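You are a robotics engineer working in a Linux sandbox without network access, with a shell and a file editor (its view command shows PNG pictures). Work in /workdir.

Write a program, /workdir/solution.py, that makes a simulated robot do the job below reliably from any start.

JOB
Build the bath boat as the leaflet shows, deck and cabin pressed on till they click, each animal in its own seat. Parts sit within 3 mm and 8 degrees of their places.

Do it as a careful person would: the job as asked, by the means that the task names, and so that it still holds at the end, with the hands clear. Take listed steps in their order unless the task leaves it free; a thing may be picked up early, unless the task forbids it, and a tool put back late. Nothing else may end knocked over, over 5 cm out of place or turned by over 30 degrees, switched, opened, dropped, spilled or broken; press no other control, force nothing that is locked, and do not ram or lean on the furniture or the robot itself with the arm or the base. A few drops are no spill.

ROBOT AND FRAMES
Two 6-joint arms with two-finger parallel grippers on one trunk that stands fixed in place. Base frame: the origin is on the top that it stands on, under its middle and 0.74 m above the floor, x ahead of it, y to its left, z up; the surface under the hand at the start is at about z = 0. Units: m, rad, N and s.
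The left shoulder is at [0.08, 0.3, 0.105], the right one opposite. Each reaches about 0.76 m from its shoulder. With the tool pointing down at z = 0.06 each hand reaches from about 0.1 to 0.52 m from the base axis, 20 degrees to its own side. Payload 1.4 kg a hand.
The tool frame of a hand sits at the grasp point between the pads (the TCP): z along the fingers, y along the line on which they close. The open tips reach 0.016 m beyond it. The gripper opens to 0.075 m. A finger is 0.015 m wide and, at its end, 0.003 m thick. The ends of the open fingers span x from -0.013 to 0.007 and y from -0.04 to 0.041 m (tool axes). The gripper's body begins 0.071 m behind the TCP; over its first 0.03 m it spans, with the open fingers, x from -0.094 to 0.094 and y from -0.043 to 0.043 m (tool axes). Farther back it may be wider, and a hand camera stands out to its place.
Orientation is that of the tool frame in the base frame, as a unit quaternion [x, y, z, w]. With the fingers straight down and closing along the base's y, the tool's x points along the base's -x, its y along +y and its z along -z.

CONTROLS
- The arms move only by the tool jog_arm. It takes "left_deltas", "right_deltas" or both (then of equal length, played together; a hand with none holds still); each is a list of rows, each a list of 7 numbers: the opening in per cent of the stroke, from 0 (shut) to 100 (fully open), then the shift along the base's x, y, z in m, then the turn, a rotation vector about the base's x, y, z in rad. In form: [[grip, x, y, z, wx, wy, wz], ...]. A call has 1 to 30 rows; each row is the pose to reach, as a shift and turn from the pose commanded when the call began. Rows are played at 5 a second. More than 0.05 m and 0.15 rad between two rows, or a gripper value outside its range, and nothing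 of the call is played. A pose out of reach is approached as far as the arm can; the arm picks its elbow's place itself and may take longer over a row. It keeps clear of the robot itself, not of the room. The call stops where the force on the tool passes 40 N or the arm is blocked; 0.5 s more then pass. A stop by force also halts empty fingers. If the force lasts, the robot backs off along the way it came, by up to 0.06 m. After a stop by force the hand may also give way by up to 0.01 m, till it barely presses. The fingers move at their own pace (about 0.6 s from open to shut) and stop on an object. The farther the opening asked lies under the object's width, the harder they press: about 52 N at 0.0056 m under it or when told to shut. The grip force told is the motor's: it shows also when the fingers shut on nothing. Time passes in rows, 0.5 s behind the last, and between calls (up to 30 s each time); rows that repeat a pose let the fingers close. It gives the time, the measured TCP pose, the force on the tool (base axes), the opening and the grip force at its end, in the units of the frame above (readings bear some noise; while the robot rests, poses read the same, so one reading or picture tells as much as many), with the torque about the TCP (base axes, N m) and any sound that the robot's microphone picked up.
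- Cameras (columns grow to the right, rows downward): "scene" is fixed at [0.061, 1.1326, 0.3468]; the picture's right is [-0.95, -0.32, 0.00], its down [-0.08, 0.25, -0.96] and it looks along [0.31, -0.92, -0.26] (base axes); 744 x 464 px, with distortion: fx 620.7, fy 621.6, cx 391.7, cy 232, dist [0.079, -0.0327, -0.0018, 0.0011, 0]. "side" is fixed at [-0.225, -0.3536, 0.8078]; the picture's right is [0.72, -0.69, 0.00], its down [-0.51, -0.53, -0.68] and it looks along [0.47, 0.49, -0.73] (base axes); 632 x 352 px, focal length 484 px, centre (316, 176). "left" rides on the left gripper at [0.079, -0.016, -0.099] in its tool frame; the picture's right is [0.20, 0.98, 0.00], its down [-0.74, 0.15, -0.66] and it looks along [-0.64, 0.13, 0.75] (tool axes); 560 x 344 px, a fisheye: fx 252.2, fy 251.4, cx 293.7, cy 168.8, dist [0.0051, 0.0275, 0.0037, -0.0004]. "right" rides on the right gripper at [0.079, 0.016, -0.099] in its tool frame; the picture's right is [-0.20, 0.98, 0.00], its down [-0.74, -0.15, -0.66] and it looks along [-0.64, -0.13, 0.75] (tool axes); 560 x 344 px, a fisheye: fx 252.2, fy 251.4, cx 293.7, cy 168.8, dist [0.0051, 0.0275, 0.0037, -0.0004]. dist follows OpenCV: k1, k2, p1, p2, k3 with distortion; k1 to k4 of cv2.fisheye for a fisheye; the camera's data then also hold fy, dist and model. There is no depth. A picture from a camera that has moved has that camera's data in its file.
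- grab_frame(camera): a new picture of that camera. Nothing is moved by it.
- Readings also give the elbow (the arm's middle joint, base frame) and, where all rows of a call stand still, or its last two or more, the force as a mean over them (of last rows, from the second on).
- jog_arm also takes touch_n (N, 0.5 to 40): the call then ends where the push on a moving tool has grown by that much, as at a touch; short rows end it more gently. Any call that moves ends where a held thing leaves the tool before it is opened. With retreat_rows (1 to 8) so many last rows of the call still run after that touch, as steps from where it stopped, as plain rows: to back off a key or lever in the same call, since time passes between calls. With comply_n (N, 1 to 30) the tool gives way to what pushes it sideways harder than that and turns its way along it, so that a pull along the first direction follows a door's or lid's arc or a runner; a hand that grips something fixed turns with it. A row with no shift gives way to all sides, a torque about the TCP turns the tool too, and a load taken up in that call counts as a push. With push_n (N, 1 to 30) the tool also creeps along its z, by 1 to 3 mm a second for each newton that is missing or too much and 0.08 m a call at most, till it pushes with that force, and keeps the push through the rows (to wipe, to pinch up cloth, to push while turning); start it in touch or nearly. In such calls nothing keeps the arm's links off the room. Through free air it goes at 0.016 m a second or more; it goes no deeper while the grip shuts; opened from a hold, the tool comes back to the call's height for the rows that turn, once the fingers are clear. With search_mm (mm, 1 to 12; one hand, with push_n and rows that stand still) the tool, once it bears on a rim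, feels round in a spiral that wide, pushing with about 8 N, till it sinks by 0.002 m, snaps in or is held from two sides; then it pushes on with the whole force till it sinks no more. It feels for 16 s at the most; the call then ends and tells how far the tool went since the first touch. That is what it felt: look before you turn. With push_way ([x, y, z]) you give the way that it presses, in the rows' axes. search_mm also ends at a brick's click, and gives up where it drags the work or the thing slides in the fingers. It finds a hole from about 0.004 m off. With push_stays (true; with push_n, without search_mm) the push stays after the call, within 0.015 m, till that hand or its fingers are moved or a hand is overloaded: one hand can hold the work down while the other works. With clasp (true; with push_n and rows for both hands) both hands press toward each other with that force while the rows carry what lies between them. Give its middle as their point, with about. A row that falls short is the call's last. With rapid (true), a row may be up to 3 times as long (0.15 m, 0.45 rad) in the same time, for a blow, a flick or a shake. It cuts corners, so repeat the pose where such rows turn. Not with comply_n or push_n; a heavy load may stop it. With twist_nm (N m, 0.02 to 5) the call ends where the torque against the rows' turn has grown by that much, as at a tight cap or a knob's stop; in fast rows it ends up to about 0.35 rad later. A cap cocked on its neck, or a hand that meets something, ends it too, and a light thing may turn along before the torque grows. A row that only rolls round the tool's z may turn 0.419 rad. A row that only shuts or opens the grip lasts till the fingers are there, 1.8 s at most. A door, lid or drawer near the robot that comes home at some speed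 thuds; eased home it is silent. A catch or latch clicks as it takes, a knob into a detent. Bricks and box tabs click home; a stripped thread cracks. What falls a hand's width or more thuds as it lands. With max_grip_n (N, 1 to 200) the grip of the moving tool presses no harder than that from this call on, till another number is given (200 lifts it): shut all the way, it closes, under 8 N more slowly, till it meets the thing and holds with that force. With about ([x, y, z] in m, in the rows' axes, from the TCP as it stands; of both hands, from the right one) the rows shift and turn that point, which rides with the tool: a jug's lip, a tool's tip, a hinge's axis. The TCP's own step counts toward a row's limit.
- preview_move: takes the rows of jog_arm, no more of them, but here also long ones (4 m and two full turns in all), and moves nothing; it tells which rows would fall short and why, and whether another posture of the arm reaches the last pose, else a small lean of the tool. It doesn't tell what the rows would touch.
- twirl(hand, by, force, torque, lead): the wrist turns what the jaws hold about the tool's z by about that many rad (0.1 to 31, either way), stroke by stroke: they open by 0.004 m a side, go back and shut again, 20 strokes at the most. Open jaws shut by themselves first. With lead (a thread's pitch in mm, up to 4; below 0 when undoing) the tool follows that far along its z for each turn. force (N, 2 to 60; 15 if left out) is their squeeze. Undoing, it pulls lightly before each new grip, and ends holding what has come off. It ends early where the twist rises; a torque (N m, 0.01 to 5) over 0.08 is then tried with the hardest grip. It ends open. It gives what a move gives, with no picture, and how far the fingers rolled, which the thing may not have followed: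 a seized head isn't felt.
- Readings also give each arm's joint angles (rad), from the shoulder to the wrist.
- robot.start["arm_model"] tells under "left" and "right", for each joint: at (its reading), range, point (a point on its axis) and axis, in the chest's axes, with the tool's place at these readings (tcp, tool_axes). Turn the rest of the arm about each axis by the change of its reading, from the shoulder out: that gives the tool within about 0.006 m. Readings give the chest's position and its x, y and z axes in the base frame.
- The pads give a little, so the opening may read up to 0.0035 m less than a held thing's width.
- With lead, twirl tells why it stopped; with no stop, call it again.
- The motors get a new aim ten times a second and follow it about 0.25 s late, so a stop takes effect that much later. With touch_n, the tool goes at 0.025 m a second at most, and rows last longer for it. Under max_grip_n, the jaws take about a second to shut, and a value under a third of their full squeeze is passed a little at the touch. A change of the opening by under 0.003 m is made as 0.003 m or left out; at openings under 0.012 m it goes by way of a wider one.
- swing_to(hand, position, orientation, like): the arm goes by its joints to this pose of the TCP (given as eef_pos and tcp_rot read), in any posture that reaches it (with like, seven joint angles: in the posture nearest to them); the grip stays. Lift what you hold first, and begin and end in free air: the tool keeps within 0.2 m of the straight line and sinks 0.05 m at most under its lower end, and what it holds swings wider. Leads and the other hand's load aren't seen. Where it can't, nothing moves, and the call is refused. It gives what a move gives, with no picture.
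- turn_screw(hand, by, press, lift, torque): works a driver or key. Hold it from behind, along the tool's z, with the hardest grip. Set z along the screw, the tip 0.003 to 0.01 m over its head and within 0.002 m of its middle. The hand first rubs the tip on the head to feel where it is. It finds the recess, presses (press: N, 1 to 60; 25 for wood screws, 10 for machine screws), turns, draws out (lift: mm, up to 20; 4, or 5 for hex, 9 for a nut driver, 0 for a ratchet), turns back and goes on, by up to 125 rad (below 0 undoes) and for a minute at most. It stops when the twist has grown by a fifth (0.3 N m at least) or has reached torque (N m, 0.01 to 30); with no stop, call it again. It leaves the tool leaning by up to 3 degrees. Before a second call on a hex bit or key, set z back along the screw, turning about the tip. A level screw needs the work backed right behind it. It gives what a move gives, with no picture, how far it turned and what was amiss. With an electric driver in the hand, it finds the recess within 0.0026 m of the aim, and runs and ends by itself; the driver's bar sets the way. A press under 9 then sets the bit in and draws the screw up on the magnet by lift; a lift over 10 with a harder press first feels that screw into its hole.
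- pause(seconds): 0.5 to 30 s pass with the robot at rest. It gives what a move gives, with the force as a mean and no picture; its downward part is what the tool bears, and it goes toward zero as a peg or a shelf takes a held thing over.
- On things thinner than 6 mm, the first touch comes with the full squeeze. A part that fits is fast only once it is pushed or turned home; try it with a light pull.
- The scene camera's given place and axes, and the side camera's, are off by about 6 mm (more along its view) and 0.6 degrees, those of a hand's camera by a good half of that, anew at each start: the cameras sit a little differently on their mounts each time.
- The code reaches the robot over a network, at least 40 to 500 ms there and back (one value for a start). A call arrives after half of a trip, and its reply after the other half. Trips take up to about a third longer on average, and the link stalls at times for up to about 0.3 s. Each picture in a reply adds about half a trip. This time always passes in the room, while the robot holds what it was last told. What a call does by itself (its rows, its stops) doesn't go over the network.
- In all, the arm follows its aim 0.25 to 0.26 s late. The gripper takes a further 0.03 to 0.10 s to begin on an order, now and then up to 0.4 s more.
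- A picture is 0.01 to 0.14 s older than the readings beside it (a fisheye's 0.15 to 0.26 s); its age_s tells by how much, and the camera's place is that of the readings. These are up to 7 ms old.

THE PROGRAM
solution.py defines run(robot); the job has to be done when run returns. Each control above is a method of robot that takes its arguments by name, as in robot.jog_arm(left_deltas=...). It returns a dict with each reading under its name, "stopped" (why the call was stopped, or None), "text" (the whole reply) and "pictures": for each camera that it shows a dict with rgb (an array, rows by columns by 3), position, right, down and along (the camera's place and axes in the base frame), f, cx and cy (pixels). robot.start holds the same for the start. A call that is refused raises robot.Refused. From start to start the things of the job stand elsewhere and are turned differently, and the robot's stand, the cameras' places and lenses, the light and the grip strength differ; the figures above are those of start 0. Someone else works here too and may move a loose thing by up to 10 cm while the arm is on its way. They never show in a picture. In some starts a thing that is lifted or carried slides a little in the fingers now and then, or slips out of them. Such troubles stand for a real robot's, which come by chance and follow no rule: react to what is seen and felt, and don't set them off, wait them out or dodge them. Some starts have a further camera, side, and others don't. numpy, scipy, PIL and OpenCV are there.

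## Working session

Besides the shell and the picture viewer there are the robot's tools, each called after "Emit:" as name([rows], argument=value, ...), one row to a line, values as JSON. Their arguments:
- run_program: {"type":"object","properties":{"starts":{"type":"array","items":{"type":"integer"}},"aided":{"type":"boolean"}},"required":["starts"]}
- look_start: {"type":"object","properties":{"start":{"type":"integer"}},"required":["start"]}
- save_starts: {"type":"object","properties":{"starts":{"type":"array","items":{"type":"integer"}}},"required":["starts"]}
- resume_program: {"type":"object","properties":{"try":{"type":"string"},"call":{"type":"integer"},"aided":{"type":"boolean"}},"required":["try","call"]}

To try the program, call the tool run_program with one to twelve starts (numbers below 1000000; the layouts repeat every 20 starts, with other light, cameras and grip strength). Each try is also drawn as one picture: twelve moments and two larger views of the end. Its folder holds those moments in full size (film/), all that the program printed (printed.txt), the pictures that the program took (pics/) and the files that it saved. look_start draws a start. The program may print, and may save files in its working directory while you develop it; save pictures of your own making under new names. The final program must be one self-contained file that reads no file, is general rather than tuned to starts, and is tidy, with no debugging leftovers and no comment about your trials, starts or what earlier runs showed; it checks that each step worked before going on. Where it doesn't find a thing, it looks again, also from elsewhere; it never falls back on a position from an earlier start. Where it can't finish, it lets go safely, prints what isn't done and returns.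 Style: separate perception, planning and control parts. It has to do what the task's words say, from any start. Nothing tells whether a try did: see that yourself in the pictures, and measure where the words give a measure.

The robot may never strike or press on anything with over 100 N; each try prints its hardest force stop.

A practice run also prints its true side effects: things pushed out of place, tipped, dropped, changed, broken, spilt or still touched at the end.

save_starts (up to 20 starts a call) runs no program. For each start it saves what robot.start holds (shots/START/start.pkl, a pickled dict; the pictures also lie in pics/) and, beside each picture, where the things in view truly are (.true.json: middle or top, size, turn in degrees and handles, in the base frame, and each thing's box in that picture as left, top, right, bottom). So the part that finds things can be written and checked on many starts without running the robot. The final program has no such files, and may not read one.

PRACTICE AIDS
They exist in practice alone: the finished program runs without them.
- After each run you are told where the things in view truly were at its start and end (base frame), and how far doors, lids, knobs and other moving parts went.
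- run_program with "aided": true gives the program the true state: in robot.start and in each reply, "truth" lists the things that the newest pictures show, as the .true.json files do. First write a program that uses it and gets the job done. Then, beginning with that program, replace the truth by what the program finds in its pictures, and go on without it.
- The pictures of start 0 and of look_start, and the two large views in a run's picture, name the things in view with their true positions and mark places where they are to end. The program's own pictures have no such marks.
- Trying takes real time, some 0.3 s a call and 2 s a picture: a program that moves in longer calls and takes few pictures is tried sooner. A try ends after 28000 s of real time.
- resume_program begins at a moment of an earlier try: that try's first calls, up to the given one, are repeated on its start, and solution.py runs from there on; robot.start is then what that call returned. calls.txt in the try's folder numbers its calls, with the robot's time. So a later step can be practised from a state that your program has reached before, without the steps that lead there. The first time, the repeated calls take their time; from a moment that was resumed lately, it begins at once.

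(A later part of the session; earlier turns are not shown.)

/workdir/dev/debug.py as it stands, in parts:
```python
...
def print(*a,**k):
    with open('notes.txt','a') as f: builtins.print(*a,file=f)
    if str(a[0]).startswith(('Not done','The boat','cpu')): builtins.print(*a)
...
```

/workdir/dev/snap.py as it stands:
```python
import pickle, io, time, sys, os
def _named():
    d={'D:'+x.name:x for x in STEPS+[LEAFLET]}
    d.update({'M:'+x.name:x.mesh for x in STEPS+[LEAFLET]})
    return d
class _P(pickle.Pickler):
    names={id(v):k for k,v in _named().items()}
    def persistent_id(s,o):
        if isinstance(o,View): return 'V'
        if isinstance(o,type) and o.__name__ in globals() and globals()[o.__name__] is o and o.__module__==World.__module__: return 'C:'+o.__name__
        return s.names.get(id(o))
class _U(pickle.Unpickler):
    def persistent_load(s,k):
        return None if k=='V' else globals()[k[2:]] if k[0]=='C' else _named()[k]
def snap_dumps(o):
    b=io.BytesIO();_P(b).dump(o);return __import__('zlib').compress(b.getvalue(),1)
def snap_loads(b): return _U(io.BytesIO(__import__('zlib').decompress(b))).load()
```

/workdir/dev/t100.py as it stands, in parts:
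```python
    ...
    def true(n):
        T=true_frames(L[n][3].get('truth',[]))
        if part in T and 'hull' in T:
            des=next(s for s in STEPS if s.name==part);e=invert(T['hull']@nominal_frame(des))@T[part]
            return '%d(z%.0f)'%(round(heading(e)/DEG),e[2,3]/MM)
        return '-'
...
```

```bash
cd /workdir; cat src/44_hops.py src/40_room.py
```

```text
# ======================================================================================
# Planning: how a part gets to its seat
# ======================================================================================

LIFT = 0.012  # how far a part is raised from the table, or stays above its entry, in transit
STANDOFF = 0.012  # how far from a part the fingertips wait
HOP_COST = 2.0


def seat_error(world, part):
    """The step from a part's seat to the part, in the seat's axes, its symmetry allowed for."""
    local, turns = invert(seat_of(world, part)) @ part.frame, part.design.turns
    yaw = wrap(heading(local) * turns) / turns if turns else 0
    return difference(local, pose(rot_z(heading(local) - yaw)))


def sits_well(world, part, leeway=1.0):
    """Whether a part is at its seat, as far as it can be told."""
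    error = seat_error(world, part) / leeway
    doubt = np.diag(world.belief.doubt(part.jacobian_against(part.parent)))
    return (norm(error[:3]) < 2.2 * MM + math.sqrt(doubt[:3].max()) / 2
            and norm(error[3:] * [1, 1, 1.25]) < 5 * DEG + math.sqrt(doubt[3:].max()))


def raised(frames, height):
    return shift(z=height) @ frames


def backed(tools, distance):
    return pose(tools[..., :3, :3], tools[..., :3, 3] - tools[..., :3, 2] * np.asarray(distance)[..., None])


def strain(joints, balks=()):
    """How awkward postures are, the more so near one that an arm balked at; infinite out of bounds."""
    room = np.minimum(joints - SAFE_LOW, SAFE_HIGH - joints)
    cost = np.sum(np.maximum(1 - room / [0.3, 0.3, 0.35, 0.1, 0.4, 0.3], 0) ** 2, -1)
    cost += 0.05 * joints[..., 5] ** 2 + 0.3 * (joints[..., 4] - np.pi / 2) ** 2
    cost += 20 * np.maximum(0.75 - joints[..., 2], 0)  # a nearly straight arm neither steers nor feels well
    cost += sum(4 * np.exp(-(norm((joints - balk) * JOINT_PACE) / 0.08) ** 2) for balk in balks)
    return np.where(np.all(room > 0, -1), cost, np.inf)


class Station:
    """A place where a part is picked up or put down, and what each grasp would cost there.

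    It may also be a stack of places at which the part lies in the same way.
    """

    def __init__(self, world, part, frame, lift=LIFT, slack=PICK_SLACK, care=1.0):
        self.world, self.part, self.frame = world, part, frame
        self.lift, self.slack, self.care = lift, slack, care
        self.grasps = grasps_of(part.design)
        self.usable = self.grasps.clear_table(frame.reshape(-1, 4, 4)[0])
        self.gone, self.added = world.group(part), []  # things to think away, and bodies to think there

    def postures(self, arm, chosen):
        """The joints at the grasp, at the lift and at the standoff."""
        tools = self.frame[..., None, :, :] @ self.grasps.tools[chosen]
        standoffs = self.grasps.depths[chosen] + 2 * STANDOFF
        return arm.joints_for(np.array([tools, raised(tools, self.lift), backed(tools, standoffs)]))

    def reach_costs(self, arm, chosen):
        upward = (self.frame[..., None, 2:3, :3] @ self.grasps.tools[chosen, :3, 2:3])[..., 0, 0]
        costs = strain(self.postures(arm, chosen), arm.balks).max(0) + 2.5 * self.care * (1 + upward)
        return np.where(self.usable[chosen], costs, np.inf)

    def bare_costs(self):
        """The cost of every grasp for the better arm, were nothing in the way."""
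        return np.min([self.reach_costs(arm, slice(None)) for arm in self.world.arms.values()], 0)

    def costs(self, arm, chosen=None):
        """The cost of every grasp, or of the chosen ones, with all that stands around."""
        costs = np.full(len(self.grasps.tools), np.inf)
        chosen = np.flatnonzero(self.usable) if chosen is None else chosen
        costs[chosen] = self.reach_costs(arm, chosen)
        for width in np.unique(self.grasps.widths[np.isfinite(costs)]):
            same = np.flatnonzero(np.isfinite(costs) & (self.grasps.widths == width))
            shut, wide = (self._room(arm, min(width + slack, STROKE)) for slack in (-1 * MM, self.slack))
            grasp, lift, standoff = self.postures(arm, same)
            gaps = np.ones(len(same))
            for room, postures in ((wide, grasp), (shut, grasp), (wide, standoff), (shut, lift)):
                left = gaps > TIGHT
                gaps[left] = np.minimum(gaps[left], room.clearance(postures[left]))
            costs[same] += np.where(gaps > TIGHT, 0.75 * (AMPLE / np.clip(gaps, TIGHT, AMPLE) - 1) ** 1.5, np.inf)
        return costs

    def least_cost(self):
        return min(np.min(self.costs(arm) + self.grasps.costs) for arm in self.world.arms.values())

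    def _room(self, arm, width):
        room = Room(self.world, arm, width, without=[*self.gone, *self.world.arms.values()])
        room.bodies += self.added
        return room


def seat_station(world, part):
    station = Station(world, part, seat_of(world, part), part.design.entry * MM + 2 * LIFT, RELEASE_SLACK,
                      care=6.0 if part.design.clicks else 2.0)
    station.usable &= [station.grasps.pinch_of(k).seats for k in range(len(station.usable))]
    return station


@dataclasses.dataclass
class Hop:
    """One pick and place. The two grasps differ by a turn of the part that changes nothing."""

    part: Thing
    arm: ArmModel
    pick: int
    place: int
    site: np.ndarray  # where the part is put on the table, or None for its seat
    cost: float


def cheapest(hops):
    possible = [hop for hop in hops if hop is not None and np.isfinite(hop.cost)]
    return min(possible, key=lambda hop: hop.cost, default=None)


def best_hop(part, arm, pick_costs, place_costs, site=None):
    grasps = grasps_of(part.design)
    totals = pick_costs + grasps.shared(place_costs) + grasps.costs
    pick = np.argmin(totals)
    place = np.argmin(np.where(grasps.families == grasps.families[pick], place_costs, np.inf))
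    return Hop(part, arm, pick, place, site, totals[pick])


def free_sites(world, part, rest, spacing=0.025):
    """Poses on the table, lying as in `rest`, that leave room around a part, and how cramped each is."""
    x, y = np.meshgrid(np.arange(-0.1, 0.7, spacing), np.arange(-0.7, 0.7, spacing))
    spots = np.c_[x.ravel(), y.ravel(), np.zeros(x.size)]
    spots = spots[world.table.surely_inside(spots, world.things) > 0.01]
    turns = np.arange(0, 360 // (part.design.turns or 360) if rest[2, 2] > 0.97 else 360, 15) * DEG
    sites = pose(rot_z(turns), spots[:, None]).reshape(-1, 4, 4) @ rest
    probes = load_probes(part.mesh)[:, :3]
    outline = probes[np.unique((carry(rest, probes)[:, :2] / 0.016).round() + 0.0, axis=0, return_index=True)[1]]
    points = carry(sites, outline)[..., :2]
    gaps = world.table.surely_inside(points, world.things).min(1) + 0.055
    room = np.full(len(sites), 0.07)
    bodies = [(thing.mesh, thing.frame, thing.root.name in ("hull", "leaflet"))
              for thing in world.things if thing.root is not part]
    bodies += [(LINKS[0], arm.links[0], False) for arm in world.arms.values()] + [(POST, np.eye(4), True)]
    for tall in (False, True):
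        taken = np.concatenate([carry(frame, load_probes(mesh)[:, :3]) for mesh, frame, kind in bodies if kind == tall])
        left = gaps > 0.022
        apart = cKDTree(taken[taken[:, 2] < 0.15, :2]).query(points[left], distance_upper_bound=0.12)[0].min(1)
        gaps[left], room[left] = np.minimum(gaps[left], apart), np.minimum(room[left], apart / (1 + 0.6 * tall))
    return sites[gaps > 0.022], 3 * (1 - room[gaps > 0.022] / 0.07) ** 2


def kindred(grasps, costs, most=30):
    """The grasps of the families that cost least, and of a sample of the others."""
    order = np.argsort(costs + grasps.costs)[:np.isfinite(costs).sum()]
    families = list(dict.fromkeys(grasps.families[order]))
    families = families[:most // 2] + families[most // 2::max(2 * len(families) // most, 1)]
    return np.flatnonzero(np.isin(grasps.families, families))


def pick_costs(world, part):
    """For each arm, what each grasp costs as the part stands; in a hand, only its grasp counts."""
    if not part.held:
        station = Station(world, part, raised(part.frame, 0 if part.perched else -part.bottom))
        return {arm: station.costs(arm) + part.dislike[arm.side] for arm in world.arms.values()}
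    gaps = grasps_of(part.design).gaps_from(invert(part.local))
    return {arm: np.where((gaps == gaps.min()) & (arm is part.parent), 0, np.inf) for arm in world.arms.values()}


def plan_hop(world, part):
    """The next hop on the cheapest way to a part's seat, straight or by way of the table."""
    grasps, arms = grasps_of(part.design), world.arms.values()
    picks = pick_costs(world, part)
    seats = {arm: seat_station(world, part).costs(arm) + part.dislike[arm.side] for arm in arms}
    straight = cheapest(best_hop(part, arm, picks[arm], seats[arm]) for arm in arms)
    picking, seating = (min(np.min(costs[arm] + grasps.costs) for arm in arms) for costs in (picks, seats))
    if straight and straight.cost <= picking + seating + HOP_COST or picking + seating == np.inf:
        return straight
    roundabout = np.where(grasps.clear_table(np.eye(4)), seating + 3 * HOP_COST, np.inf)
    onward = {arm: np.minimum(seats[arm], roundabout) for arm in arms}
    rests = [np.eye(4)] + [part.rest] * bool(part.rest[2, 2] < 0.97)
    return cheapest([straight] + [hop_to_table(world, part, rest, picks, onward) for rest in rests])


def hop_to_table(world, part, rest, picks, onward):
    """The best hop to a site, given what each arm's grasps cost before it and after it."""
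    sites, crowding = free_sites(world, part, rest)
    if len(sites) == 0:
        return None
    stations = Station(world, part, sites)
    grasps, barred = stations.grasps, stations.grasps.shared(np.where(stations.usable, 0, np.inf))
    ends = [{arm: (costs, kindred(grasps, costs + barred)) for arm, costs in end.items()} for end in (picks, onward)]
    hopes, best = HOP_COST + crowding + sum(hopes_at(stations, end) for end in ends), None
    for _ in range(30):
        k = np.argmin(hopes)
        if hopes[k] >= (best.cost - 0.3 if best else np.inf):
            break
        station = Station(world, part, sites[k])
        there, further = (cheapest(best_hop(part, arm, costs, station.costs(arm, chosen), sites[k])
                                   for arm, (costs, chosen) in end.items()) for end in ends)
        if there and further:
            there.cost += further.cost + HOP_COST + crowding[k]
            best = cheapest([best, there])
        hopes += np.exp(-norm(difference(sites, sites[k]) * [30, 30, 30, 2, 2, 2]))
        hopes[k] = np.inf
    return best


def hopes_at(stations, end):
    """For a stack of sites, the least that a hop between each and one end can cost."""
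    grasps, hopes = stations.grasps, np.full(len(stations.frame), np.inf)
    for arm, (costs, chosen) in end.items():
        for family in np.unique(grasps.families[chosen]):
            members = np.flatnonzero(grasps.families == family)
            usable = members[stations.usable[members]]
            here = stations.reach_costs(arm, usable).min(1, initial=np.inf)
            hopes = np.minimum(hopes, here + np.min(costs[members] + grasps.costs[members]))
    return hopes


def plan_clearing(world, part):
    """A hop that takes a part to where there is room for it."""
    anyhow = dict.fromkeys(world.arms.values(), np.zeros(len(grasps_of(part.design).tools)))
    return hop_to_table(world, part, part.rest, pick_costs(world, part), anyhow)


def boxed_in(world, part):
    """Whether the growing boat will make a loose part much harder to pick up than it is now."""
    hull, earlier = world.parts["hull"], STEPS[1:STEPS.index(part.design)]
    near = 0.1 if Station(world, part, part.frame).bare_costs().min() < 0.6 else 0.25
    if hull.mesh.distance(carry(invert(hull.frame), part.frame[:3, 3])) > near:
        return False
    later = Station(world, part, part.frame)
    later.gone += [world.parts[design.name] for design in earlier]
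    later.added += [(design.mesh, hull.frame @ nominal_frame(design), 0) for design in earlier]
    return later.least_cost() > Station(world, part, part.frame).least_cost() + HOP_COST


def hindrances(world, part):
    """The loose parts near a part or its seat, the nearest first."""
    places = np.array([part.frame[:3, 3], seat_of(world, part)[:3, 3]])
    gaps = {other: other.mesh.distance(carry(invert(other.frame), places)).min()
            for other in world.parts.values() if other.loose and other.design.base and other is not part}
    return sorted((other for other in gaps if gaps[other] < 0.1), key=gaps.get)


def nominal_frame(design):
    """Where a part belongs, in the hull's frame."""
    if design.base is None:
        return np.eye(4)
    base = next(other for other in STEPS if other.name == design.base)
    return nominal_frame(base) @ shift(*np.array(design.seat) * MM)


def obstruction(world, part, berths):
    """How much harder the hull makes it to pick up a part, for each of a stack of hull poses."""
    grasps, probes = grasps_of(part.design), np.r_[PALM_PROBES, camera_probes(0), finger_probes(0.04)[::8]]
    costs = Station(world, part, part.frame).bare_costs() + grasps.costs
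    order = np.argsort(costs)[:np.isfinite(costs).sum()]
    extra = np.full(len(berths), 15.0)
    for k in order[np.unique((np.linspace(0, 1, 25) ** 2 * len(order) * 0.99).astype(int))[:len(order)]]:
        points = carry(part.frame @ grasps.tools[k], probes[:, :3])
        low = points[:, 2] < max(0.06, points[:, 2].min() + 1 * MM)
        gaps = gaps_to(world.parts["hull"].mesh, berths, points[low], probes[low, 3])
        extra = np.minimum(extra, costs[k] - costs[order[0]] + np.interp(gaps, (3 * MM, 15 * MM), (15, 0)))
    return extra


def build_costs(world, berths):
    """Roughly what it would cost to build the boat, for each of a stack of hull poses."""
    total = np.zeros(len(berths))
    towers = [(POST, np.eye(4))] + [(SHOULDER_SPACE, arm.links[0]) for arm in world.arms.values()]
    towers += [(LEAFLET.mesh, world.leaflet.frame)] * world.leaflet.found
    for part in world.parts.values():
        if part.loose and part.design.base:
            grasps, seats = grasps_of(part.design), berths @ nominal_frame(part.design)
            pinch, lean, depth, way = grasps.kinds.T
            plain = np.flatnonzero((grasps.costs < 0.45) & np.isin(lean, (-30, 0, 30)) & (way % 45 == 0)
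                                   & (depth == [grasps.pinches[int(k)].depths[0] for k in pinch]))
            picks = {arm: np.full(len(grasps.costs), np.inf) for arm in world.arms.values()}
            for arm, costs in picks.items():
                costs[plain] = Station(world, part, part.frame).reach_costs(arm, plain)
            station = Station(world, part, seats, care=6.0 if part.design.clicks else 2.0)
            straight = hopes_at(station, {arm: (costs, plain) for arm, costs in picks.items()})
            seating = hopes_at(station, {arm: (np.zeros(len(costs)), plain) for arm, costs in picks.items()})
            picking = min(3, *(costs.min() for costs in picks.values()))
            total += np.minimum(np.minimum(straight, picking + HOP_COST + seating), 15)
            total += obstruction(world, part, berths)
            apart = world.parts["hull"].mesh.distance(carry(invert(berths), part.frame[None, :3, 3]))[:, 0]
            total += HOP_COST * np.clip(2 - (apart - part.mesh.radius / 2) / 0.03, 0, 1)
            for mesh, frame in towers:
                total += 40 * (0.14 - gaps_to(mesh, frame, seats[:, None, :3, 3] + 0.06 * UP, 0, 0.14))
    return total


def plan_berth(world, hull):
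    """A hop that takes the hull to where the boat is clearly easier to build, or None."""
    grasps, picks = grasps_of(hull.design), pick_costs(world, hull)
    sites, crowding = free_sites(world, hull, np.eye(4))
    if len(sites) == 0:
        return None
    end = {arm: (costs, kindred(grasps, costs)) for arm, costs in picks.items()}
    moving = hopes_at(Station(world, hull, sites), end) + crowding
    fair = RANDOM.permutation(np.flatnonzero(np.isfinite(moving)))[:900]
    totals = build_costs(world, np.r_[hull.frame[None], sites[fair]])
    staying, totals = np.inf if hull.held else totals[0], totals[1:] + moving[fair]
    note("berth", round(staying, 1), len(fair), np.sort(totals)[:3].round(1))
    for k in fair[np.argsort(totals)[:min(20, np.sum(totals < staying - 2 * HOP_COST))]]:
        station = Station(world, hull, sites[k])
        hop = cheapest(best_hop(hull, arm, costs, station.costs(arm, chosen), sites[k])
                       for arm, (costs, chosen) in end.items())
        if hop:
            return hop
    return None
# ======================================================================================
# Planning: clearance and paths
# ======================================================================================


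def probes_on(mesh, spacing, margin, chosen=lambda points: slice(None)):
    """Small balls (x, y, z, radius) that cover a mesh. Spacing and margin are in mm."""
    points = mesh.skin(spacing * MM / 2)
    points = thinned(points[chosen(points)], spacing * MM)
    return np.c_[points, np.full(len(points), margin * MM)]


def beads(start, end, radius):
    count = int(norm(np.subtract(end, start)) / radius) + 2
    return np.c_[np.linspace(start, end, count), np.full(count, radius)] * MM


LINK_PROBES = {2: beads((0, 0, 60), (0, 0, 264), 58),
               3: np.r_[beads((0, 0, 10), (20, 0, 50), 62), beads((70, 0, 60), (245, 0, 60), 52)],
               4: np.r_[beads((0, 0, 0), (0, 0, -70), 54), beads((40, 0, -74), (85, 0, -74), 50)]}
FINGER_PROBES = [np.r_[probes_on(mesh, 3, 0, lambda points: points[:, 2] > 0),
                       probes_on(mesh, 6, 1, lambda points: np.abs(points[:, 2] + 0.013) < 0.013),
                       probes_on(mesh, 11, 3, lambda points: points[:, 2] < -0.026)] for mesh in FINGERS]
PALM_PROBES = probes_on(PALM, 22, 7)
TALLEST_PART = 0.075
TIGHT, AMPLE = 1 * MM, 4 * MM  # the least gap that a hand may leave, and one that is enough
JOINT_PACE = np.array([0.4, 0.4, 0.3, 0.2, 0.17, 0.08])  # about how far (m) each joint moves the hand


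def finger_probes(width):
    return np.concatenate([probes + [0, sign * width / 2, 0, 0] for probes, sign in zip(FINGER_PROBES, BOTH)])


def camera_probes(sign):
    return beads((-10, -16 * sign, -112), (87, -16 * sign, -108), 19)


@functools.lru_cache(32)
def load_probes(mesh):
    return probes_on(mesh, 3 + mesh.radius / MM / 15, 1)


def gaps_to(mesh, frame, points, radii, within=0.03):
    """For each set of balls, the least gap to a body, which may have a frame for each set."""
    centre = carry(frame, mesh.middle[None])
    near = norm(points - centre) < mesh.radius + radii + within
    gaps = np.full(near.shape, within)
    if near.any():
        back = invert(frame)
        local = carry(back, points[near]) if frame.ndim == 2 else carry(back, points)[near]
        gaps[near] = mesh.distance(local) - np.broadcast_to(radii, near.shape)[near]
    return np.minimum(gaps.min(-1), within)


def guarded(gaps, margin, least=None):
    """Gaps less a margin, into which they may reach down to `least`: within it they count for little."""
    least = margin / 5 if least is None else least
    return np.maximum(gaps - margin, np.minimum((gaps - least) / ((margin - least) / AMPLE + 1), AMPLE))


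class Room:
    """What one arm has to keep clear of, with its fingers open by `width` and perhaps a load."""

    def __init__(self, world, arm, width, load=None, without=()):
        self.arm, self.world = arm, world
        self.hand = np.r_[finger_probes(width), PALM_PROBES, camera_probes(arm.sign)]
        if load is not None:
            mesh, in_tool = load
            self.hand = np.r_[self.hand, np.c_[carry(in_tool, load_probes(mesh)[:, :3]), load_probes(mesh)[:, 3]]]
        self.bodies = [(thing.mesh, thing.frame, 0.025 * (thing is world.leaflet))
                       for thing in world.things if thing not in without and thing.root.parent is not arm]
        self.bodies += [(guess.mesh, guess.frame, 0.005) for guess in world.guesses if guess.evidence > 0.8
                        and all(norm(guess.frame[:2, 3] - thing.frame[:2, 3]) > 0.03 for thing in world.things)]
        self.bodies += [(POST, np.eye(4), 0.02)]
        for other in world.arms.values():
            if other in without:
                self.bodies += [(SHOULDER_SPACE, other.links[0], 0.015)] * (other is not arm)
            elif other is not arm:
                self.avoid(other.links)

    @classmethod
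    def as_it_is(cls, world, arm):
        return cls(world, arm, arm.width, arm.held and (world.whole_mesh(arm.held), arm.held.local))

    def avoid(self, links):
        """Keep clear of the other arm with its links at these frames."""
        self.bodies += [(mesh, frame, 0.025) for mesh, frame in zip(LINKS, links)] + [(HAND_SPACE, links[6], 0.015)]

    def clearance(self, joints):
        """The least gap, up to 3 cm, between the arm and all else for each row of joint readings."""
        return np.concatenate([self._clearance(joints[k:k + 200]) for k in range(0, len(joints), 200)] or [[]])

    def _clearance(self, joints):
        links = self.arm.links_at(joints)
        hand = carry(links[:, 6], self.hand[:, :3])
        points = np.concatenate([hand] + [carry(links[:, k], probes[:, :3])
                                          for k, probes in LINK_PROBES.items()], 1)
        radii = np.concatenate([self.hand, *LINK_PROBES.values()])[:, 3]
        gaps = [np.min(points[..., 2] - radii, 1), guarded(np.min(self.world.before_wall(points) - radii, 1), 0.02)]
        low, high = points.min((0, 1)) - 0.12, points.max((0, 1)) + 0.12
        for mesh, frame, margin in self.bodies:
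            middle = carry(frame, mesh.middle)
            if norm(middle - np.clip(middle, low, high)) < mesh.radius:
                gaps.append(guarded(gaps_to(mesh, frame, points, radii, 0.03 + margin), margin))
        return np.min(gaps + self._own_gaps(joints), 0)

    def _own_gaps(self, joints):
        """The gaps that the robot itself insists on. It goes by its readings."""
        links, probes = link_frames(self.arm.sign, joints), self.hand[self.hand[:, 2] > -0.13]
        hand = carry(links[:, 6], probes[:, :3])

        def gaps(mesh, frame):
            return gaps_to(mesh, frame, hand, probes[:, 3], 0.05)

        return [*(guarded(gaps(FOOT_SPACE, foot_of(sign)), 0.022, -0.006) for sign in BOTH),
                *(guarded(gaps(LINKS[k], links[:, k]), 0.015, -0.008) for k in (1, 2)),
                gaps(LINKS[3], links[:, 3])]

    def heights(self, joints):
        tools = self.arm.links_at(joints)[:, 6]
        return np.min(tools[:, 2, :3] @ self.hand[:, :3].T, 1) + tools[:, 2, 3]

    def way_out(self, tool, way, gap):
        """How far the tool has to go one way from a pose to have that much room, or the most."""
        distances = np.arange(0, 0.09, 0.003)
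        joints = self.arm.joints_for(pose(tool[:3, :3], tool[:3, 3] + np.outer(distances, way)))
        gaps = self.clearance(joints[np.logical_and.accumulate(np.isfinite(joints[:, 0]))])
        return distances[np.argmax(np.minimum(gaps, gap))] if len(gaps) else 0.0

    def route(self, start, goal, floor, margin):
        """Waypoints of a short path that keeps away from things and soon gets above `floor`, or None."""
        ends = np.array([start, goal])
        gaps, heights = np.minimum(self.clearance(ends), margin), self.heights(ends) - 0.01
        if gaps[1] < -1 * MM:
            return None
        gaps -= np.clip(0.4 * np.abs(gaps), 0.6 * MM, 3 * MM)

        def passable(joints):
            away = norm((joints[:, None] - ends) * JOINT_PACE)
            return ((self.heights(joints) > np.minimum(floor, np.min(heights + 0.4 * away, 1)))
                    & (self.clearance(joints) > np.minimum(margin, np.min(gaps + 7.5 * margin * away, 1))))

        nodes = np.r_[ends, detours(start, goal)]
        nodes = nodes[passable(nodes)]
        lengths = norm((nodes[:, None] - nodes) * JOINT_PACE) + 0.01
        checked = np.zeros(lengths.shape, bool)
        for _ in range(400):
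            before = dijkstra(lengths, indices=1, return_predecessors=True)[1]
            if before[0] < 0:
                return None
            path = [0]
            while path[-1] != 1:
                path.append(before[path[-1]])
            leg = next((leg for leg in zip(path, path[1:]) if not checked[leg]), None)
            if leg is None:
                return nodes[path]
            checked[leg] = checked[leg[::-1]] = True
            way = np.linspace(*nodes[list(leg)], int(norm((nodes[leg[0]] - nodes[leg[1]]) * JOINT_PACE) / 0.01) + 2)
            blocked = way[~passable(way)]
            if len(blocked):
                lengths += 0.05 * ~checked * (lengths > 0) * (legs_miss(nodes, blocked[len(blocked) // 2]) < 0.05)
                lengths[leg] = lengths[leg[::-1]] = 0
        return None


def legs_miss(nodes, posture):
    """By how much the straight way between each two nodes misses a posture."""
    starts, ways = (nodes - posture) * JOINT_PACE, (nodes[:, None] - nodes) * JOINT_PACE
    shares = np.clip(-np.sum(starts * ways, -1) / (norm(ways) ** 2 + 1e-12), 0, 1)
    return norm(starts + shares[..., None] * ways)


def detours(start, goal, count=70):
    """Postures to go by: along the straight way, but raised, drawn in or turned."""
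    share = np.clip(RANDOM.uniform(-0.5, 1.5, (count, 1)), 0, 1)
    size = np.linspace(0.1, 1, count)[:, None]
    raised = RANDOM.random((count, 1)) * [0, -0.5, -0.5, 0.7, 0, 0]
    drawn_in = RANDOM.random((count, 1)) ** 2 * [0, -1, 1, 0, 0, 0]
    turned = RANDOM.standard_normal((count, 6)) * [0.15, 0, 0, 0.25, 0.2, 0.5] * size
    return np.clip(start + share * (goal - start) + size * (raised + drawn_in + turned), SAFE_LOW, SAFE_HIGH)
```

```bash
cd /workdir; cat src/52_skills.py src/60_job.py
```

```text
# ======================================================================================
# Control: looking, picking and placing
# ======================================================================================


class Worker:
    """The skills of the two hands, each checked by their cameras."""

    def __init__(self, robot):
        self.world = World(robot.start)
        self.driver, self.scout = Driver(robot, self.world), Scout(self.world)
        for name, picture in sorted(robot.start["pictures"].items(), key=lambda item: item[0] in SIDES):
            self.scout.take_in(self.world.observe(name, picture))

    def look(self, arm):
        look = self.driver.look(arm.side)
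        self.scout.take_in(look)
        return look

    def sight(self, arm, thing, surely=False):
        """Look, and tell whether some of a thing is seen. That it is gone is a setback."""
        seen = any(other.root is thing.root for other in self.look(arm).fits)
        if not thing.root.found or surely and not seen:
            self.scout.renew(thing.frame[:3, 3])
            raise Setback(f"the {thing.name} isn't seen where it was")
        return seen

    def visit(self, views):
        """Take a picture from the best of the views that can be got to."""
        for _, arm, joints in views[:6]:
            if self.driver.travel(arm, joints, SAFE_HEIGHT):
                if arm.width < STROKE / 2:
                    self.driver.set_fingers(arm, STROKE)
                return self.look(arm)
        return None

    def survey(self, wanted, most=30):
        """Look over the table until the wanted parts are found or nothing is left to see."""
        for _ in range(most):
            if all(part.found for part in wanted):
                return
            views = self.scout.next_views()
            if not views or views[0][0] < 4 or self.visit(views) is None:
                return

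    def examine(self, parts):
        """Take a picture of some parts from a new side."""
        points = np.array([carry(part.frame, part.mesh.middle) for part in parts])
        return self.visit(self.scout.views_of(points, np.ones(len(points))))

    def park(self, arm, other_links):
        """Fold an arm where it leaves room for the other one."""
        self._go_to_any(arm, waiting_postures(self.world, arm, other_links)[:40:5], SAFE_HEIGHT)

    def _go_to_any(self, arm, postures, floor):
        for joints in postures:
            if self.driver.travel(arm, joints, floor):
                return

    def make_way(self, arm, other_links):
        room = Room(self.world, arm, arm.width, without=self.world.things)
        room.avoid(other_links)
        if np.min(arm.sign * arm.links[3:, 1, 3]) < 0.2 or room.clearance(arm.joints[None])[0] < 0.02:
            self.park(arm, other_links)

    def reach(self, arm, tool, floor):
        goal = arm.joints_for(tool)
        if np.isnan(goal).any():
            raise Setback("a pose is out of reach")
        self.make_way(self.world.other(arm), arm.links_at(goal))
        if not self.driver.travel(arm, goal, floor):
            raise Setback(f"the {arm.side} arm finds no way", 0.5)

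    def withdraw(self, arm):
        """Get some room: lift a load straight up, or draw empty fingers back."""
        way = UP if arm.held else -arm.frame[:3, 2]
        distance = Room.as_it_is(self.world, arm).way_out(arm.frame, way, LIFT)
        if distance > 0:
            self.driver.glide(arm, shift(*way * distance) @ arm.frame)
        if arm.held is None:
            self._get_clear(arm)

    def _get_clear(self, arm):
        """Where a straight line ends at the arm's reach, go on until the fingers are free to move."""
        postures = np.r_[[arm.joints], detours(arm.joints, arm.joints, 200)]
        gaps = np.min([Room(self.world, arm, width).clearance(postures) for width in (0, arm.width, STROKE)], 0)
        if gaps[0] < AMPLE:
            ways = norm((postures - arm.joints) * JOINT_PACE) - 10 * gaps.clip(max=LIFT)
            self._go_to_any(arm, postures[np.argsort(ways)[:3]], 0)

    def open_hand(self, arm, width):
        """Set the empty fingers, and make sure that nothing gets between them."""
        self.driver.set_fingers(arm, width)
        if arm.width > width + 4 * MM:
            self.driver.set_fingers(arm, STROKE)
            raise Setback("something is between the fingers")

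    def pick(self, hop):
        part, arm, driver, grasps = hop.part, hop.arm, self.driver, grasps_of(hop.part.design)
        depth, width, planned = grasps.depths[hop.pick], grasps.widths[hop.pick], part.frame

        def tool(back=0.0):
            return backed(part.frame @ grasps.tools[hop.pick], back)

        self.open_hand(arm, width + PICK_SLACK)
        self.reach(arm, tool(depth + 2 * STANDOFF), TALLEST_PART + 0.01)
        self.sight(arm, part)
        for back in (depth + STANDOFF, 0, 0, 0):
            moved = difference(part.frame, planned)
            if norm(moved[:3]) > 0.02 or norm(moved[3:]) > 0.35:
                raise Setback(f"the {part.name} lies otherwise than planned for")
            driver.approach(arm, tool(max(back, depth) + STANDOFF), tool(back), max(depth + 3 * MM - back, 0))
            self.sight(arm, part, surely=back > 0)
            error = np.abs(difference(tool(), arm.frame).reshape(2, 3) @ arm.frame[:3, :3])
            note("pick error", show6(error.ravel()))
            if np.all(error < [(2 * MM, 2.5 * MM, 1.7 * MM), (3 * DEG,) * 3]):
                break
        if norm(error[0]) > 4 * MM:
            raise Setback(f"the fingers don't get to the {part.name}")
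        driver.set_fingers(arm, 0)
        note("width", arm.width, width)
        if not -4.5 * MM < arm.width - width < 2 * MM:
            part.loosen(part.play(5, 10))
            driver.set_fingers(arm, width + PICK_SLACK)
            raise Setback(f"the fingers missed the {part.name}")
        self.world.table.known = np.r_[self.world.table.known, part.footprint]
        self._take_hold(arm, part, grasps.pinch_of(hop.pick), grasps.tools[hop.pick])
        self.withdraw(arm)
        self.look(arm)
        note("in hand", show6(difference(invert(part.local), grasps.tools[hop.pick])))

    @staticmethod
    def _take_hold(arm, part, pinch, grasp):
        """Let a part ride on a hand whose pads have centred it and squared its faces."""
        point, closing = carry(part.frame, np.array(pinch.at) * MM), arm.frame[:3, 1]
        about_point = lever(arm.frame[:3, :3], part.frame[:3, 3] - point)
        part.loosen(about_point @ spread((0.4, 3, 0.3), (1.5, 0.7, 3)) @ about_point.T)
        part.taken_from = part.frame
        part.hand_to(arm, 0)
        part.touched, arm.held, arm.grip = False, part, arm.width
        skew = np.cross(part.frame[:3, :3] @ grasp[:3, 1], closing)
        axes = [unit(np.cross(part.frame[:3, 2], closing))] + [part.frame[:3, 2]] * (pinch.ways != ANY_WAY)
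        part.constrain(arm, np.array([np.r_[closing, np.cross(point - part.frame[:3, 3], closing)]]
                                     + [np.r_[0, 0, 0, axis] for axis in axes]),
                       np.r_[closing @ (arm.frame[:3, 3] - point), np.array(axes) @ skew],
                       [0.3 * MM] + [1.2 * DEG] * len(axes))

    def let_go(self, arm, parent):
        """Open as widely as there is room, and draw back."""
        part, arm.held = arm.held, None
        part.hand_to(parent, spread((0.6, 0.6, 1.2), 1.5))
        for slack in (PICK_SLACK, 0.008, RELEASE_SLACK):
            width = np.clip(arm.grip + slack + 1 * MM, 0.013, STROKE)
            if Room(self.world, arm, width, without=[part]).clearance(arm.joints[None])[0] > 2.5 * MM:
                break
        self.driver.set_fingers(arm, width)
        self.withdraw(arm)

    def put_down(self, hop):
        part, arm, driver, grasps = hop.part, hop.arm, self.driver, grasps_of(hop.part.design)
        site = hop.site @ grasps.tools[hop.place] @ invert(grasps.tools[hop.pick])

        def tool(height):
            return raised(site, height) @ invert(part.local)

        self.reach(arm, tool(2 * LIFT), 0)
        self.look(arm)
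        driver.approach(arm, tool(2 * LIFT), tool(LIFT))
        driver.approach(arm, tool(LIFT), tool(0), learn=False)
        for height in np.array([-2.5, -5, -7.5, -10]) * MM:
            driver.carry_on(arm, tool(height + 2.5 * MM), tool(height))
            note("put", show6(difference(part.frame, site)), driver.push_on(arm))
            if part.frame[2, 3] - site[2, 3] > height + 1.5 * MM:
                break
        else:
            raise Setback(f"nothing bears the {part.name}")
        driver.relax(arm)
        self.let_go(arm, None)
        if part.upright:
            part.lay(1, 2)
        else:
            part.loosen(spread(2, 4))
        self.sight(arm, part)


class Seating:
    """Gets a held part into its seat: lines it up by sight, and tries again where it meets a rim."""

    TRIES = 10

    def __init__(self, worker, hop):
        part = hop.part
        self.worker, self.world, self.driver = worker, worker.world, worker.driver
        self.part, self.arm, self.entry = part, hop.arm, part.design.entry * MM
        self.base = self.world.parts[part.design.base]
        self.boat, tools = self.base.root, grasps_of(part.design).tools
        self.turn = tools[hop.place] @ invert(tools[hop.pick])
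        self.aside = np.zeros(2)  # a deliberate offset, to feel for the way in
        room = Room(self.world, self.arm, self.arm.width, (part.mesh, part.local), self.world.arms.values())
        self.clear = self.entry + np.clip(room.way_out(self.tool(self.entry), UP, 6 * MM), 6 * MM, None)

    def tool(self, height):
        """The tool pose at which the part is that high over its seat."""
        return seat_of(self.world, self.part) @ shift(*self.aside, height) @ self.turn @ invert(self.part.local)

    def offset(self):
        return difference(invert(seat_of(self.world, self.part)) @ self.part.frame, shift(*self.aside) @ self.turn)

    def carry_out(self):
        worker, arm, planned = self.worker, self.arm, self.boat.frame
        self._find_boat()
        if norm(difference(self.boat.frame, planned) * [1, 1, 1, 0.1, 0.1, 0.1]) > 0.02:
            raise Setback("the boat has moved")
        self.driver.approach(arm, self.tool(self.clear + LIFT), self.tool(self.clear))
        for attempt in range(self.TRIES):
            self.aside = max(attempt - 2, 0) ** 0.5 * 0.6 * MM * rot_z(2.4 * attempt)[:2, 0]
            self._line_up()
            if self._enter() and self._go_home():
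                return self._leave()
            worker.withdraw(arm)
            self.boat.lay(0.5, 0.5)
            if attempt % 4 == 1:
                worker.examine([self.part])
        raise Setback(f"the {self.part.name} doesn't go in", 3)

    def _find_boat(self):
        """Come over the seat with the boat seen anew, from the side if the load hides it."""
        over = self.tool(self.clear + LIFT)
        self.worker.reach(self.arm, over, 0)
        if self.worker.sight(self.arm, self.boat):
            return
        for side in BOTH:
            joints = self.arm.joints_for(shift(*self.boat.frame[:3, :3] @ (0, 0.05 * side, 0.02)) @ over)
            if self.driver.travel(self.arm, joints, 0) and self.worker.sight(self.arm, self.boat):
                return self.worker.reach(self.arm, self.tool(self.clear + LIFT), 0)
        self.worker.sight(self.arm, self.boat, surely=True)

    def _approach(self, height, learn):
        self.driver.approach(self.arm, self.tool(self.clear + LIFT), self.tool(height), self.clear - height, learn)

    def _in_doubt(self):
        """Whether the hand's own pictures leave it open if the part is over its seat."""
        doubt = self.world.belief.doubt(self.part.jacobian_against(self.base))
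        return np.diag(doubt)[:2].max() > (0.9 * MM) ** 2

    def _line_up(self):
        self.worker.sight(self.arm, self.boat)
        for _ in range(4):
            if self._in_doubt():
                note("in doubt", self.part.name)
                self.worker.withdraw(self.arm)
                self.worker.examine([self.part])
            self._approach(self.entry + 3 * MM, learn=True)
            self.worker.sight(self.arm, self.boat)
            note("hover", show6(self.offset() - np.eye(6)[2] * self.entry), show6(np.sqrt(np.diag(self.world.belief.doubt(self.part.jacobian_against(self.base))))))
            if norm(self.offset()[:2]) < 0.9 * MM and norm(self.offset()[3:]) < 1.2 * DEG:
                return

    def _enter(self):
        """Lower the part a little way in, and tell whether it went."""
        self.boat.touched, self.driver.heard = True, ""
        self._approach(self.entry - 1 * MM, learn=False)
        self.driver.carry_on(self.arm, self.tool(self.entry - 1 * MM), self.tool(self.entry - 5 * MM))
        self.worker.sight(self.arm, self.boat)
        note("enter", show6(self.offset() - np.eye(6)[2] * self.entry), self.driver.push_on(self.arm))
        sunk = self.entry - self.offset()[2]
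        return sunk > (1.3 if self.entry < 6 * MM else 2.2) * MM and norm(self.offset()[:2]) < 4 * MM

    def _go_home(self):
        """Lower the part to its seat; press one that has a catch until it is heard to click."""
        self.driver.carry_on(self.arm, self.tool(self.entry - 5 * MM), self.tool(-2 * MM))
        note("home", show6(self.offset()), self.driver.push_on(self.arm), self.driver.heard)
        if not self.part.design.clicks:
            return True
        for force in (8, 13, 18, 23, 28, 32):
            self.driver.press(self.arm, carry(self.arm.frame, (0, 0, FINGER_TIP - 2 * MM)), force)
            note("press", force, show6(self.offset()), self.driver.reply[self.arm.side + "_mean force"], self.driver.reply[self.arm.side + "_wrist_torque"], self.driver.heard)
            if any(sound in self.driver.heard for sound in ("snap", "click")):
                return True
        self.driver.relax(self.arm)
        return False

    def _leave(self):
        self.driver.relax(self.arm)
        dragged = norm(self.offset()[:2]) / MM
        self.boat.lay(dragged / 2, dragged / 2)
        if self.part.design.turns != ROUND:
            self.part.rename_turn(invert(self.turn))
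        if self.part.design.figure:
            self.part.forget_turns()
        self.worker.let_go(self.arm, self.base)
        self.boat.lay(0.7, 0.5)
# ======================================================================================
# The job
# ======================================================================================


class Builder:
    """Goes through the leaflet's steps, and takes up again whatever goes wrong."""

    PATIENCE = 24  # how many setbacks one step may have
    SUSPICION = 6  # after so many, a part may not lie as believed

    def __init__(self, robot):
        self.worker = Worker(robot)
        self.world, self.driver = self.worker.world, self.worker.driver
        self.hull = self.world.parts["hull"]
        self.done, self.cleared = set(), set()
        self.setbacks = dict.fromkeys(self.world.parts.values(), 0)
        self.hop, self.streak = None, 0  # the hop under way, and the setbacks since one went well

    @property
    def undone(self):
        return [part for part in self.world.parts.values() if part not in self.done]

    def build(self):
        while self.undone and self.setbacks[part := self.undone[0]] < self.PATIENCE:
            with self._working_on(part):
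                self._advance(part)
                self.streak = 0
            with self._working_on(part):
                self._inspect()

    def clear_hands(self):
        for arm in self.world.arms.values():
            self._wind_up(arm)

    @contextlib.contextmanager
    def _working_on(self, part):
        """Recover from what goes wrong meanwhile, and count it against a step."""
        self.hop = None
        try:
            yield
        except MISHAPS as mishap:
            print(f"At the {part.name}: {mishap}.")
            note("mishap", "" if isinstance(mishap, Setback) else __import__("traceback").format_exc())
            self._recover()
            self._count_setback(part, getattr(mishap, "gravity", 1))

    def _count_setback(self, part, gravity):
        if part.loose and self.setbacks[part] % self.SUSPICION + gravity >= self.SUSPICION:
            self._seek_anew(part)
        self.setbacks[part] += gravity
        self.streak += max(gravity, 1)

    def _seek_anew(self, part):
        part.lose()
        self.worker.scout.renew(part.frame[:3, 3])

    def _advance(self, part):
        """Make one hop that serves a step."""
        self.worker.survey(self.world.parts.values())
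        self._find([self.hull] + [part] * (not part.seated))
        if part.seated:
            return self._verify(part)
        self.hop = hop = next(filter(None, self._options(part)), None)
        note("==", part.name, hop and hop.part.name, hop and hop_text(self.world, hop.part, hop))
        if hop is None and part is self.hull and not part.held:
            return self.done.add(part)
        if hop is None:
            self.worker.examine([part])
            raise Setback("no grasp is in reach", 3)
        if not hop.part.held:
            self.worker.pick(hop)
        if hop.site is None:
            Seating(self.worker, hop).carry_out()
            return self._verify(part, self.worker.look(hop.arm))
        self.worker.put_down(hop)
        self.setbacks[part] += 0.5
        if part is self.hull:
            self.done.add(part)
        elif hop.part is not part:
            self.cleared.add(hop.part)

    def _options(self, part):
        """Plan hops for a step, the best first: with its own part, or with one that is, or will be, in the way."""
        world, others = self.world, [other for other in self.undone if other is not part]
        held = [other for other in others if other.held]
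        if part is self.hull:
            yield plan_berth(world, part)
        elif held:
            yield plan_clearing(world, held[0])
        elif part.held:
            plans = (plan_hop, plan_clearing) if self.streak < 3 else (plan_clearing, plan_hop)
            yield from (plan(world, part) for plan in plans)
        else:
            movable = [other for other in others if other.loose and other not in self.cleared]
            yield from (plan_clearing(world, other) for other in others
                        if other.perched or other in movable and boxed_in(world, other))
            yield plan_hop(world, part)
            yield from (plan_clearing(world, other) for other in hindrances(world, part) if other in movable)
            if not world.parts["deck"].seated:
                yield plan_berth(world, self.hull)

    def _find(self, parts):
        for _ in range(2):
            self.worker.survey(parts)
            lost = [part for part in parts if not part.found]
            if not lost:
                return
            for part in lost:
                part.stray = 2.0
            self.worker.scout.renew()
        raise Setback(f"the {lost[0].name} isn't to be seen", 6)

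    def _verify(self, part, look=None):
        """See that a part that has been let go sits as it should; a figure, from two sides."""
        views_due = 1 + part.design.figure
        for attempt in range(4):
            seen = look is not None and part in look.fits
            views_due -= seen
            note("seated", seen, show6(seat_error(self.world, part)))
            if seen and views_due <= 0 and sits_well(self.world, part):
                axes = lever(seat_of(self.world, part)[:3, :3].T, np.zeros(3))[:5]
                part.constrain(part.parent, axes, -seat_error(self.world, part)[:5], [0.7 * MM] * 3 + [0.7 * DEG] * 2)
                return self.done.add(part)
            if attempt < 3:
                part.loosen(spread(0.5, (1, 1, 4)) if seen and views_due > 0 else spread(1.5, 3))
                look = self.worker.examine([part])
        self._undo(part, seen)
        raise Setback(f"the {part.name} doesn't sit right", 0)

    def _inspect(self):
        """Look again at parts that pictures have spoken against, and at all of them in the end."""
        suspects = [part for part in self.world.parts.values() if part in self.done and part.seated
                    and part.parent is not self.hull and not part.design.clicks
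                    and (part.denials > 1 or not self.undone)]
        for part in suspects:
            part.loosen(spread(1, 2))
            part.denials = min(part.denials, 1)
        for _ in range(3 * bool(suspects)):
            self.worker.examine(suspects)
        for part in suspects:
            note("inspect", part.name, part.denials, show6(seat_error(self.world, part)))
            if part in self.done and (part.denials > 2 or not sits_well(self.world, part, 1.2)):
                print(f"The {part.name} has left its seat.")
                self._undo(part, seen=part.denials <= 2)

    def _undo(self, part, seen):
        """Take a part, and all on it, for loose again."""
        for other in self.world.parts.values():
            if other.parent is part:
                self._undo(other, seen)
        self.done.discard(part)
        self.setbacks[part] += 2
        part.hand_to(None, 0)
        if not seen:
            self._seek_anew(part)

    def _recover(self):
        """Bring the hands into the open, with what they still hold."""
        if self.hop is not None:
            hop, grasps = self.hop, grasps_of(self.hop.part.design)
            gaps = np.minimum(*(grasps.gaps_from(grasps.tools[k]) for k in (hop.pick, hop.place)))
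            hop.part.dislike[hop.arm.side] += 0.1 + 0.4 * np.exp(-gaps / 0.4)
        for arm in self.world.arms.values():
            with contextlib.suppress(*MISHAPS):
                self.driver.relax(arm)
            if arm.held and arm.width < arm.grip - 3 * MM:
                self._seek_anew(arm.held)
                arm.held = None
            with contextlib.suppress(*MISHAPS):
                self.worker.withdraw(arm)
        if self.hull.touched:
            self.hull.lay(2, 2)

    def _wind_up(self, arm):
        """Put down what a hand still holds, at worst where it came from, and take the hand away."""
        for attempt in range(3):
            try:
                if part := arm.held:
                    hop = plan_clearing(self.world, part) if attempt < 2 else None
                    self.worker.put_down(hop or Hop(part, arm, 0, 0, part.taken_from, 0))
                return self.worker.park(arm, self.world.other(arm).links)
            except MISHAPS:
                self._recover()


def run(robot):
    builder = Builder(robot)
    try:
        builder.build()
    finally:
        builder.clear_hands()
    if builder.undone:
        print("Not done: " + ", ".join(part.name for part in builder.undone))
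    else:
        print("The boat is built.")
```

```bash
cd /workdir; ls shots | tr '\n' ' '; echo; ls shots/0 shots/0/pics; python3 - <<'E'
import json,glob,math
rows=[]
for s in range(20):
    T={}
    for f in glob.glob(f'shots/{s}/pics/*.true.json'):
        j=json.load(open(f))
        L=j if isinstance(j,list) else j.get('things',j)
        for t in L:
            p=t.get('middle') or t.get('top')
            T[(t['name'],round(p[0],2),round(p[1],2))]=p
    for (n,_,_),p in T.items():
        if n=='boat leaflet':continue
        d=min(math.hypot(p[0]-0.06,p[1]-y)-0.02 for y in(0.3,-0.3))
        rows.append((round(d,3),s,n,p[:2]))
rows.sort(reverse=True)
for r in rows[:45]:print(r)
print(len(rows))
E
```

```text
0 1 10 11 12 13 14 15 16 163 17 18 19 2 200 3 4 5 6 7 8 9 
shots/0:
pics
start.pkl

shots/0/pics:
000_left.json
000_left.png
000_left.true.json
000_right.json
000_right.png
000_right.true.json
000_scene.json
000_scene.png
000_scene.true.json
000_side.json
000_side.png
000_side.true.jsonTraceback (most recent call last):
  File "<stdin>", line 10, in <module>
TypeError: 'NoneType' object is not subscriptable
```

```bash
cd /workdir; cat dev/chk.py dev/debug.py dev/build.py; ls runs | cut -c1-3 | uniq -c | tr '\n' ' '
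```

```text
# chk.py BATCH : true final errors of each part against the hull, from the aided log, and the setbacks
from load import *
import collections,re
for d in sorted(glob.glob('/workdir/runs/%s*'%sys.argv[1])):
    if not os.path.exists(d+'/notes.txt'): continue
    lines=[l.strip() for l in open(d+'/notes.txt') if l.startswith(('At the','The ','Not done','cpu'))]
    print(os.path.basename(d),'|',' '.join('%s%s'%(l,'x%d'%c if c>1 else '') for l,c in collections.Counter(lines).items()))
np.set_printoptions(precision=4,suppress=True,linewidth=170)
import builtins
def print(*a,**k):
    with open('notes.txt','a') as f: builtins.print(*a,file=f)
    if str(a[0]).startswith(('Not done','The boat','cpu')): builtins.print(*a)
class _Log:
    def __init__(s,robot):
        s._r=robot;s.start=robot.start;s.Refused=robot.Refused;s.n=0;s.truth=None;s.log=[];s.t=0
    def __getattr__(s,name):
        def call(**kw):
            r=getattr(s._r,name)(**kw);s.n+=1;s.truth=r.get('truth',s.truth);s.t=r.get('time_s',s.t)
            s.log.append((s.n,name,kw,{k:v for k,v in r.items() if k!='pictures'}));return r
        return call
_observe=World.observe
def _obs(w,name,pic):
    os.makedirs('snap',exist_ok=True)
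    votes=w.table.points;w.table.points=None;lv=w.leaflet_views,w.recent;w.leaflet_views=w.recent=[]
    open('snap/%03d_%s.pkl'%(LOG.n,name),'wb').write(snap_dumps((w,name,{k:v for k,v in pic.items() if k!='rgb'},LOG.truth)));w.table.points=votes;w.leaflet_views,w.recent=lv
    miss=set(w.missing);t=time.process_time();k=_observe(w,name,pic)
    print('    #%d %s t%.0f %.1fs fits:%s%s%s%s'%(LOG.n,name[0],LOG.t,time.process_time()-t,','.join('%s%d'%(x.name.split()[-1][:3],f.support*10) for x,f in k.fits.items()),
        ' DENIED '+','.join(x.name for x in k.denied) if k.denied else '',' NEW '+','.join(x.name for x in miss-set(w.missing)) if miss-set(w.missing) else '',
        ' LOST '+','.join(x.name for x in set(w.missing)-miss) if set(w.missing)-miss else ''),flush=True)
    return k
World.observe=_obs
_run=run
def run(robot):
    global LOG
    LOG=_Log(robot)
    try: _run(LOG)
    finally:
        pickle.dump(LOG.log,open('log.pkl','wb'));print('cpu',round(time.process_time()),'calls',LOG.n,'rss',__import__('resource').getrusage(0).ru_maxrss//1024)
import glob,sys,re
src='\n\n'.join(open(f).read().strip('\n')+'\n' for f in sorted(glob.glob('/workdir/src/*.py')))
if 'final' in sys.argv:
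    src=re.sub(r'(?m)^ +note\(.*\n','',src)
    assert not re.search(r'\b(note|show6|hop_text|open)\(',src);compile(src,'solution.py','exec')
else:
    src="import os\nos.environ.setdefault('OPENBLAS_NUM_THREADS','1')\n"+src+'\n'+''.join(open('/workdir/dev/'+f).read() for f in ['tools.py','snap.py']+[a for a in sys.argv[1:]]+['debug.py'])
open('/workdir/solution.py','w').write(src);print(len(src.splitlines()),'lines')
      1 002       1 003       1 004       2 005       1 006       2 007       1 008       1 009       1 010       1 011       1 012       2 013       1 014       4 015       1 016       1 017       6 018       1 019      12 020       1 021       6 022       8 023       8 024       6 025       8 026       8 027       2 029      10 030       1 031       6 032       6 034       2 035       1 036       1 037       1 038       1 039       1 040       1 041       6 043       6 044       6 045       6 046       5 047       6 048       6 049       5 050       5 051 
```

```bash
cd /workdir; head -c 900 shots/0/pics/000_scene.true.json; echo; python3 - <<'E'
import json,glob,math
rows=[]
for s in range(20):
    T={}
    for f in glob.glob(f'shots/{s}/pics/*.true.json'):
        j=json.load(open(f))
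        L=j if isinstance(j,list) else j.get('things',j)
        for t in L:
            p=t.get('middle') or t.get('top')
            if not p: continue
            T[(t['name'],round(p[0],2),round(p[1],2))]=p
    for (n,_,_),p in T.items():
        if not any(k in n for k in('boat','ballast','wheel','roof','mast','toy')) or n=='boat leaflet':continue
        d=min(math.hypot(p[0]-0.06,p[1]-y)-0.02 for y in(0.3,-0.3))
        rows.append((round(d,3),s,n,p[:2]))
rows.sort(reverse=True)
for r in rows[:45]:print(r)
print(len(rows))
E
```

```text
{"time_s": 0.0, "things": [{"name": "boat hull", "centre": [0.333, 0.373, 0.02], "size": [0.265, 0.092, 0.04], "yaw": 91.0, "tilt": 0, "foot_top_z": [0.0, 0.04], "box": [321, 260, 427, 359]}, {"name": "ballast weight", "centre": [0.497, 0.14, 0.008], "size": [0.044, 0.018, 0.016], "yaw": 137.0, "tilt": 0, "foot_top_z": [0.0, 0.016], "box": [321, 245, 340, 262]}, {"name": "paddle wheel", "centre": [0.303, 0.645, 0.022], "size": [0.044, 0.09, 0.044], "yaw": -134.0, "tilt": 0, "foot_top_z": [0.0, 0.044], "box": [276, 378, 337, 445]}, {"name": "wheel hood", "centre": [0.299, -0.211, 0.008], "size": [0.052, 0.092, 0.016], "yaw": 70.0, "tilt": 0, "foot_top_z": [0.0, 0.016], "box": [451, 210, 500, 227]}, {"name": "cabin roof", "centre": [0.13, 0.501, 0.012], "size": [0.068, 0.054, 0.024], "yaw": -113.0, "tilt": 0, "foot_top_z": [0.0, 0.024], "box": [471, 360, 545, 405]}, {"name": "boat funnel",
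0
```

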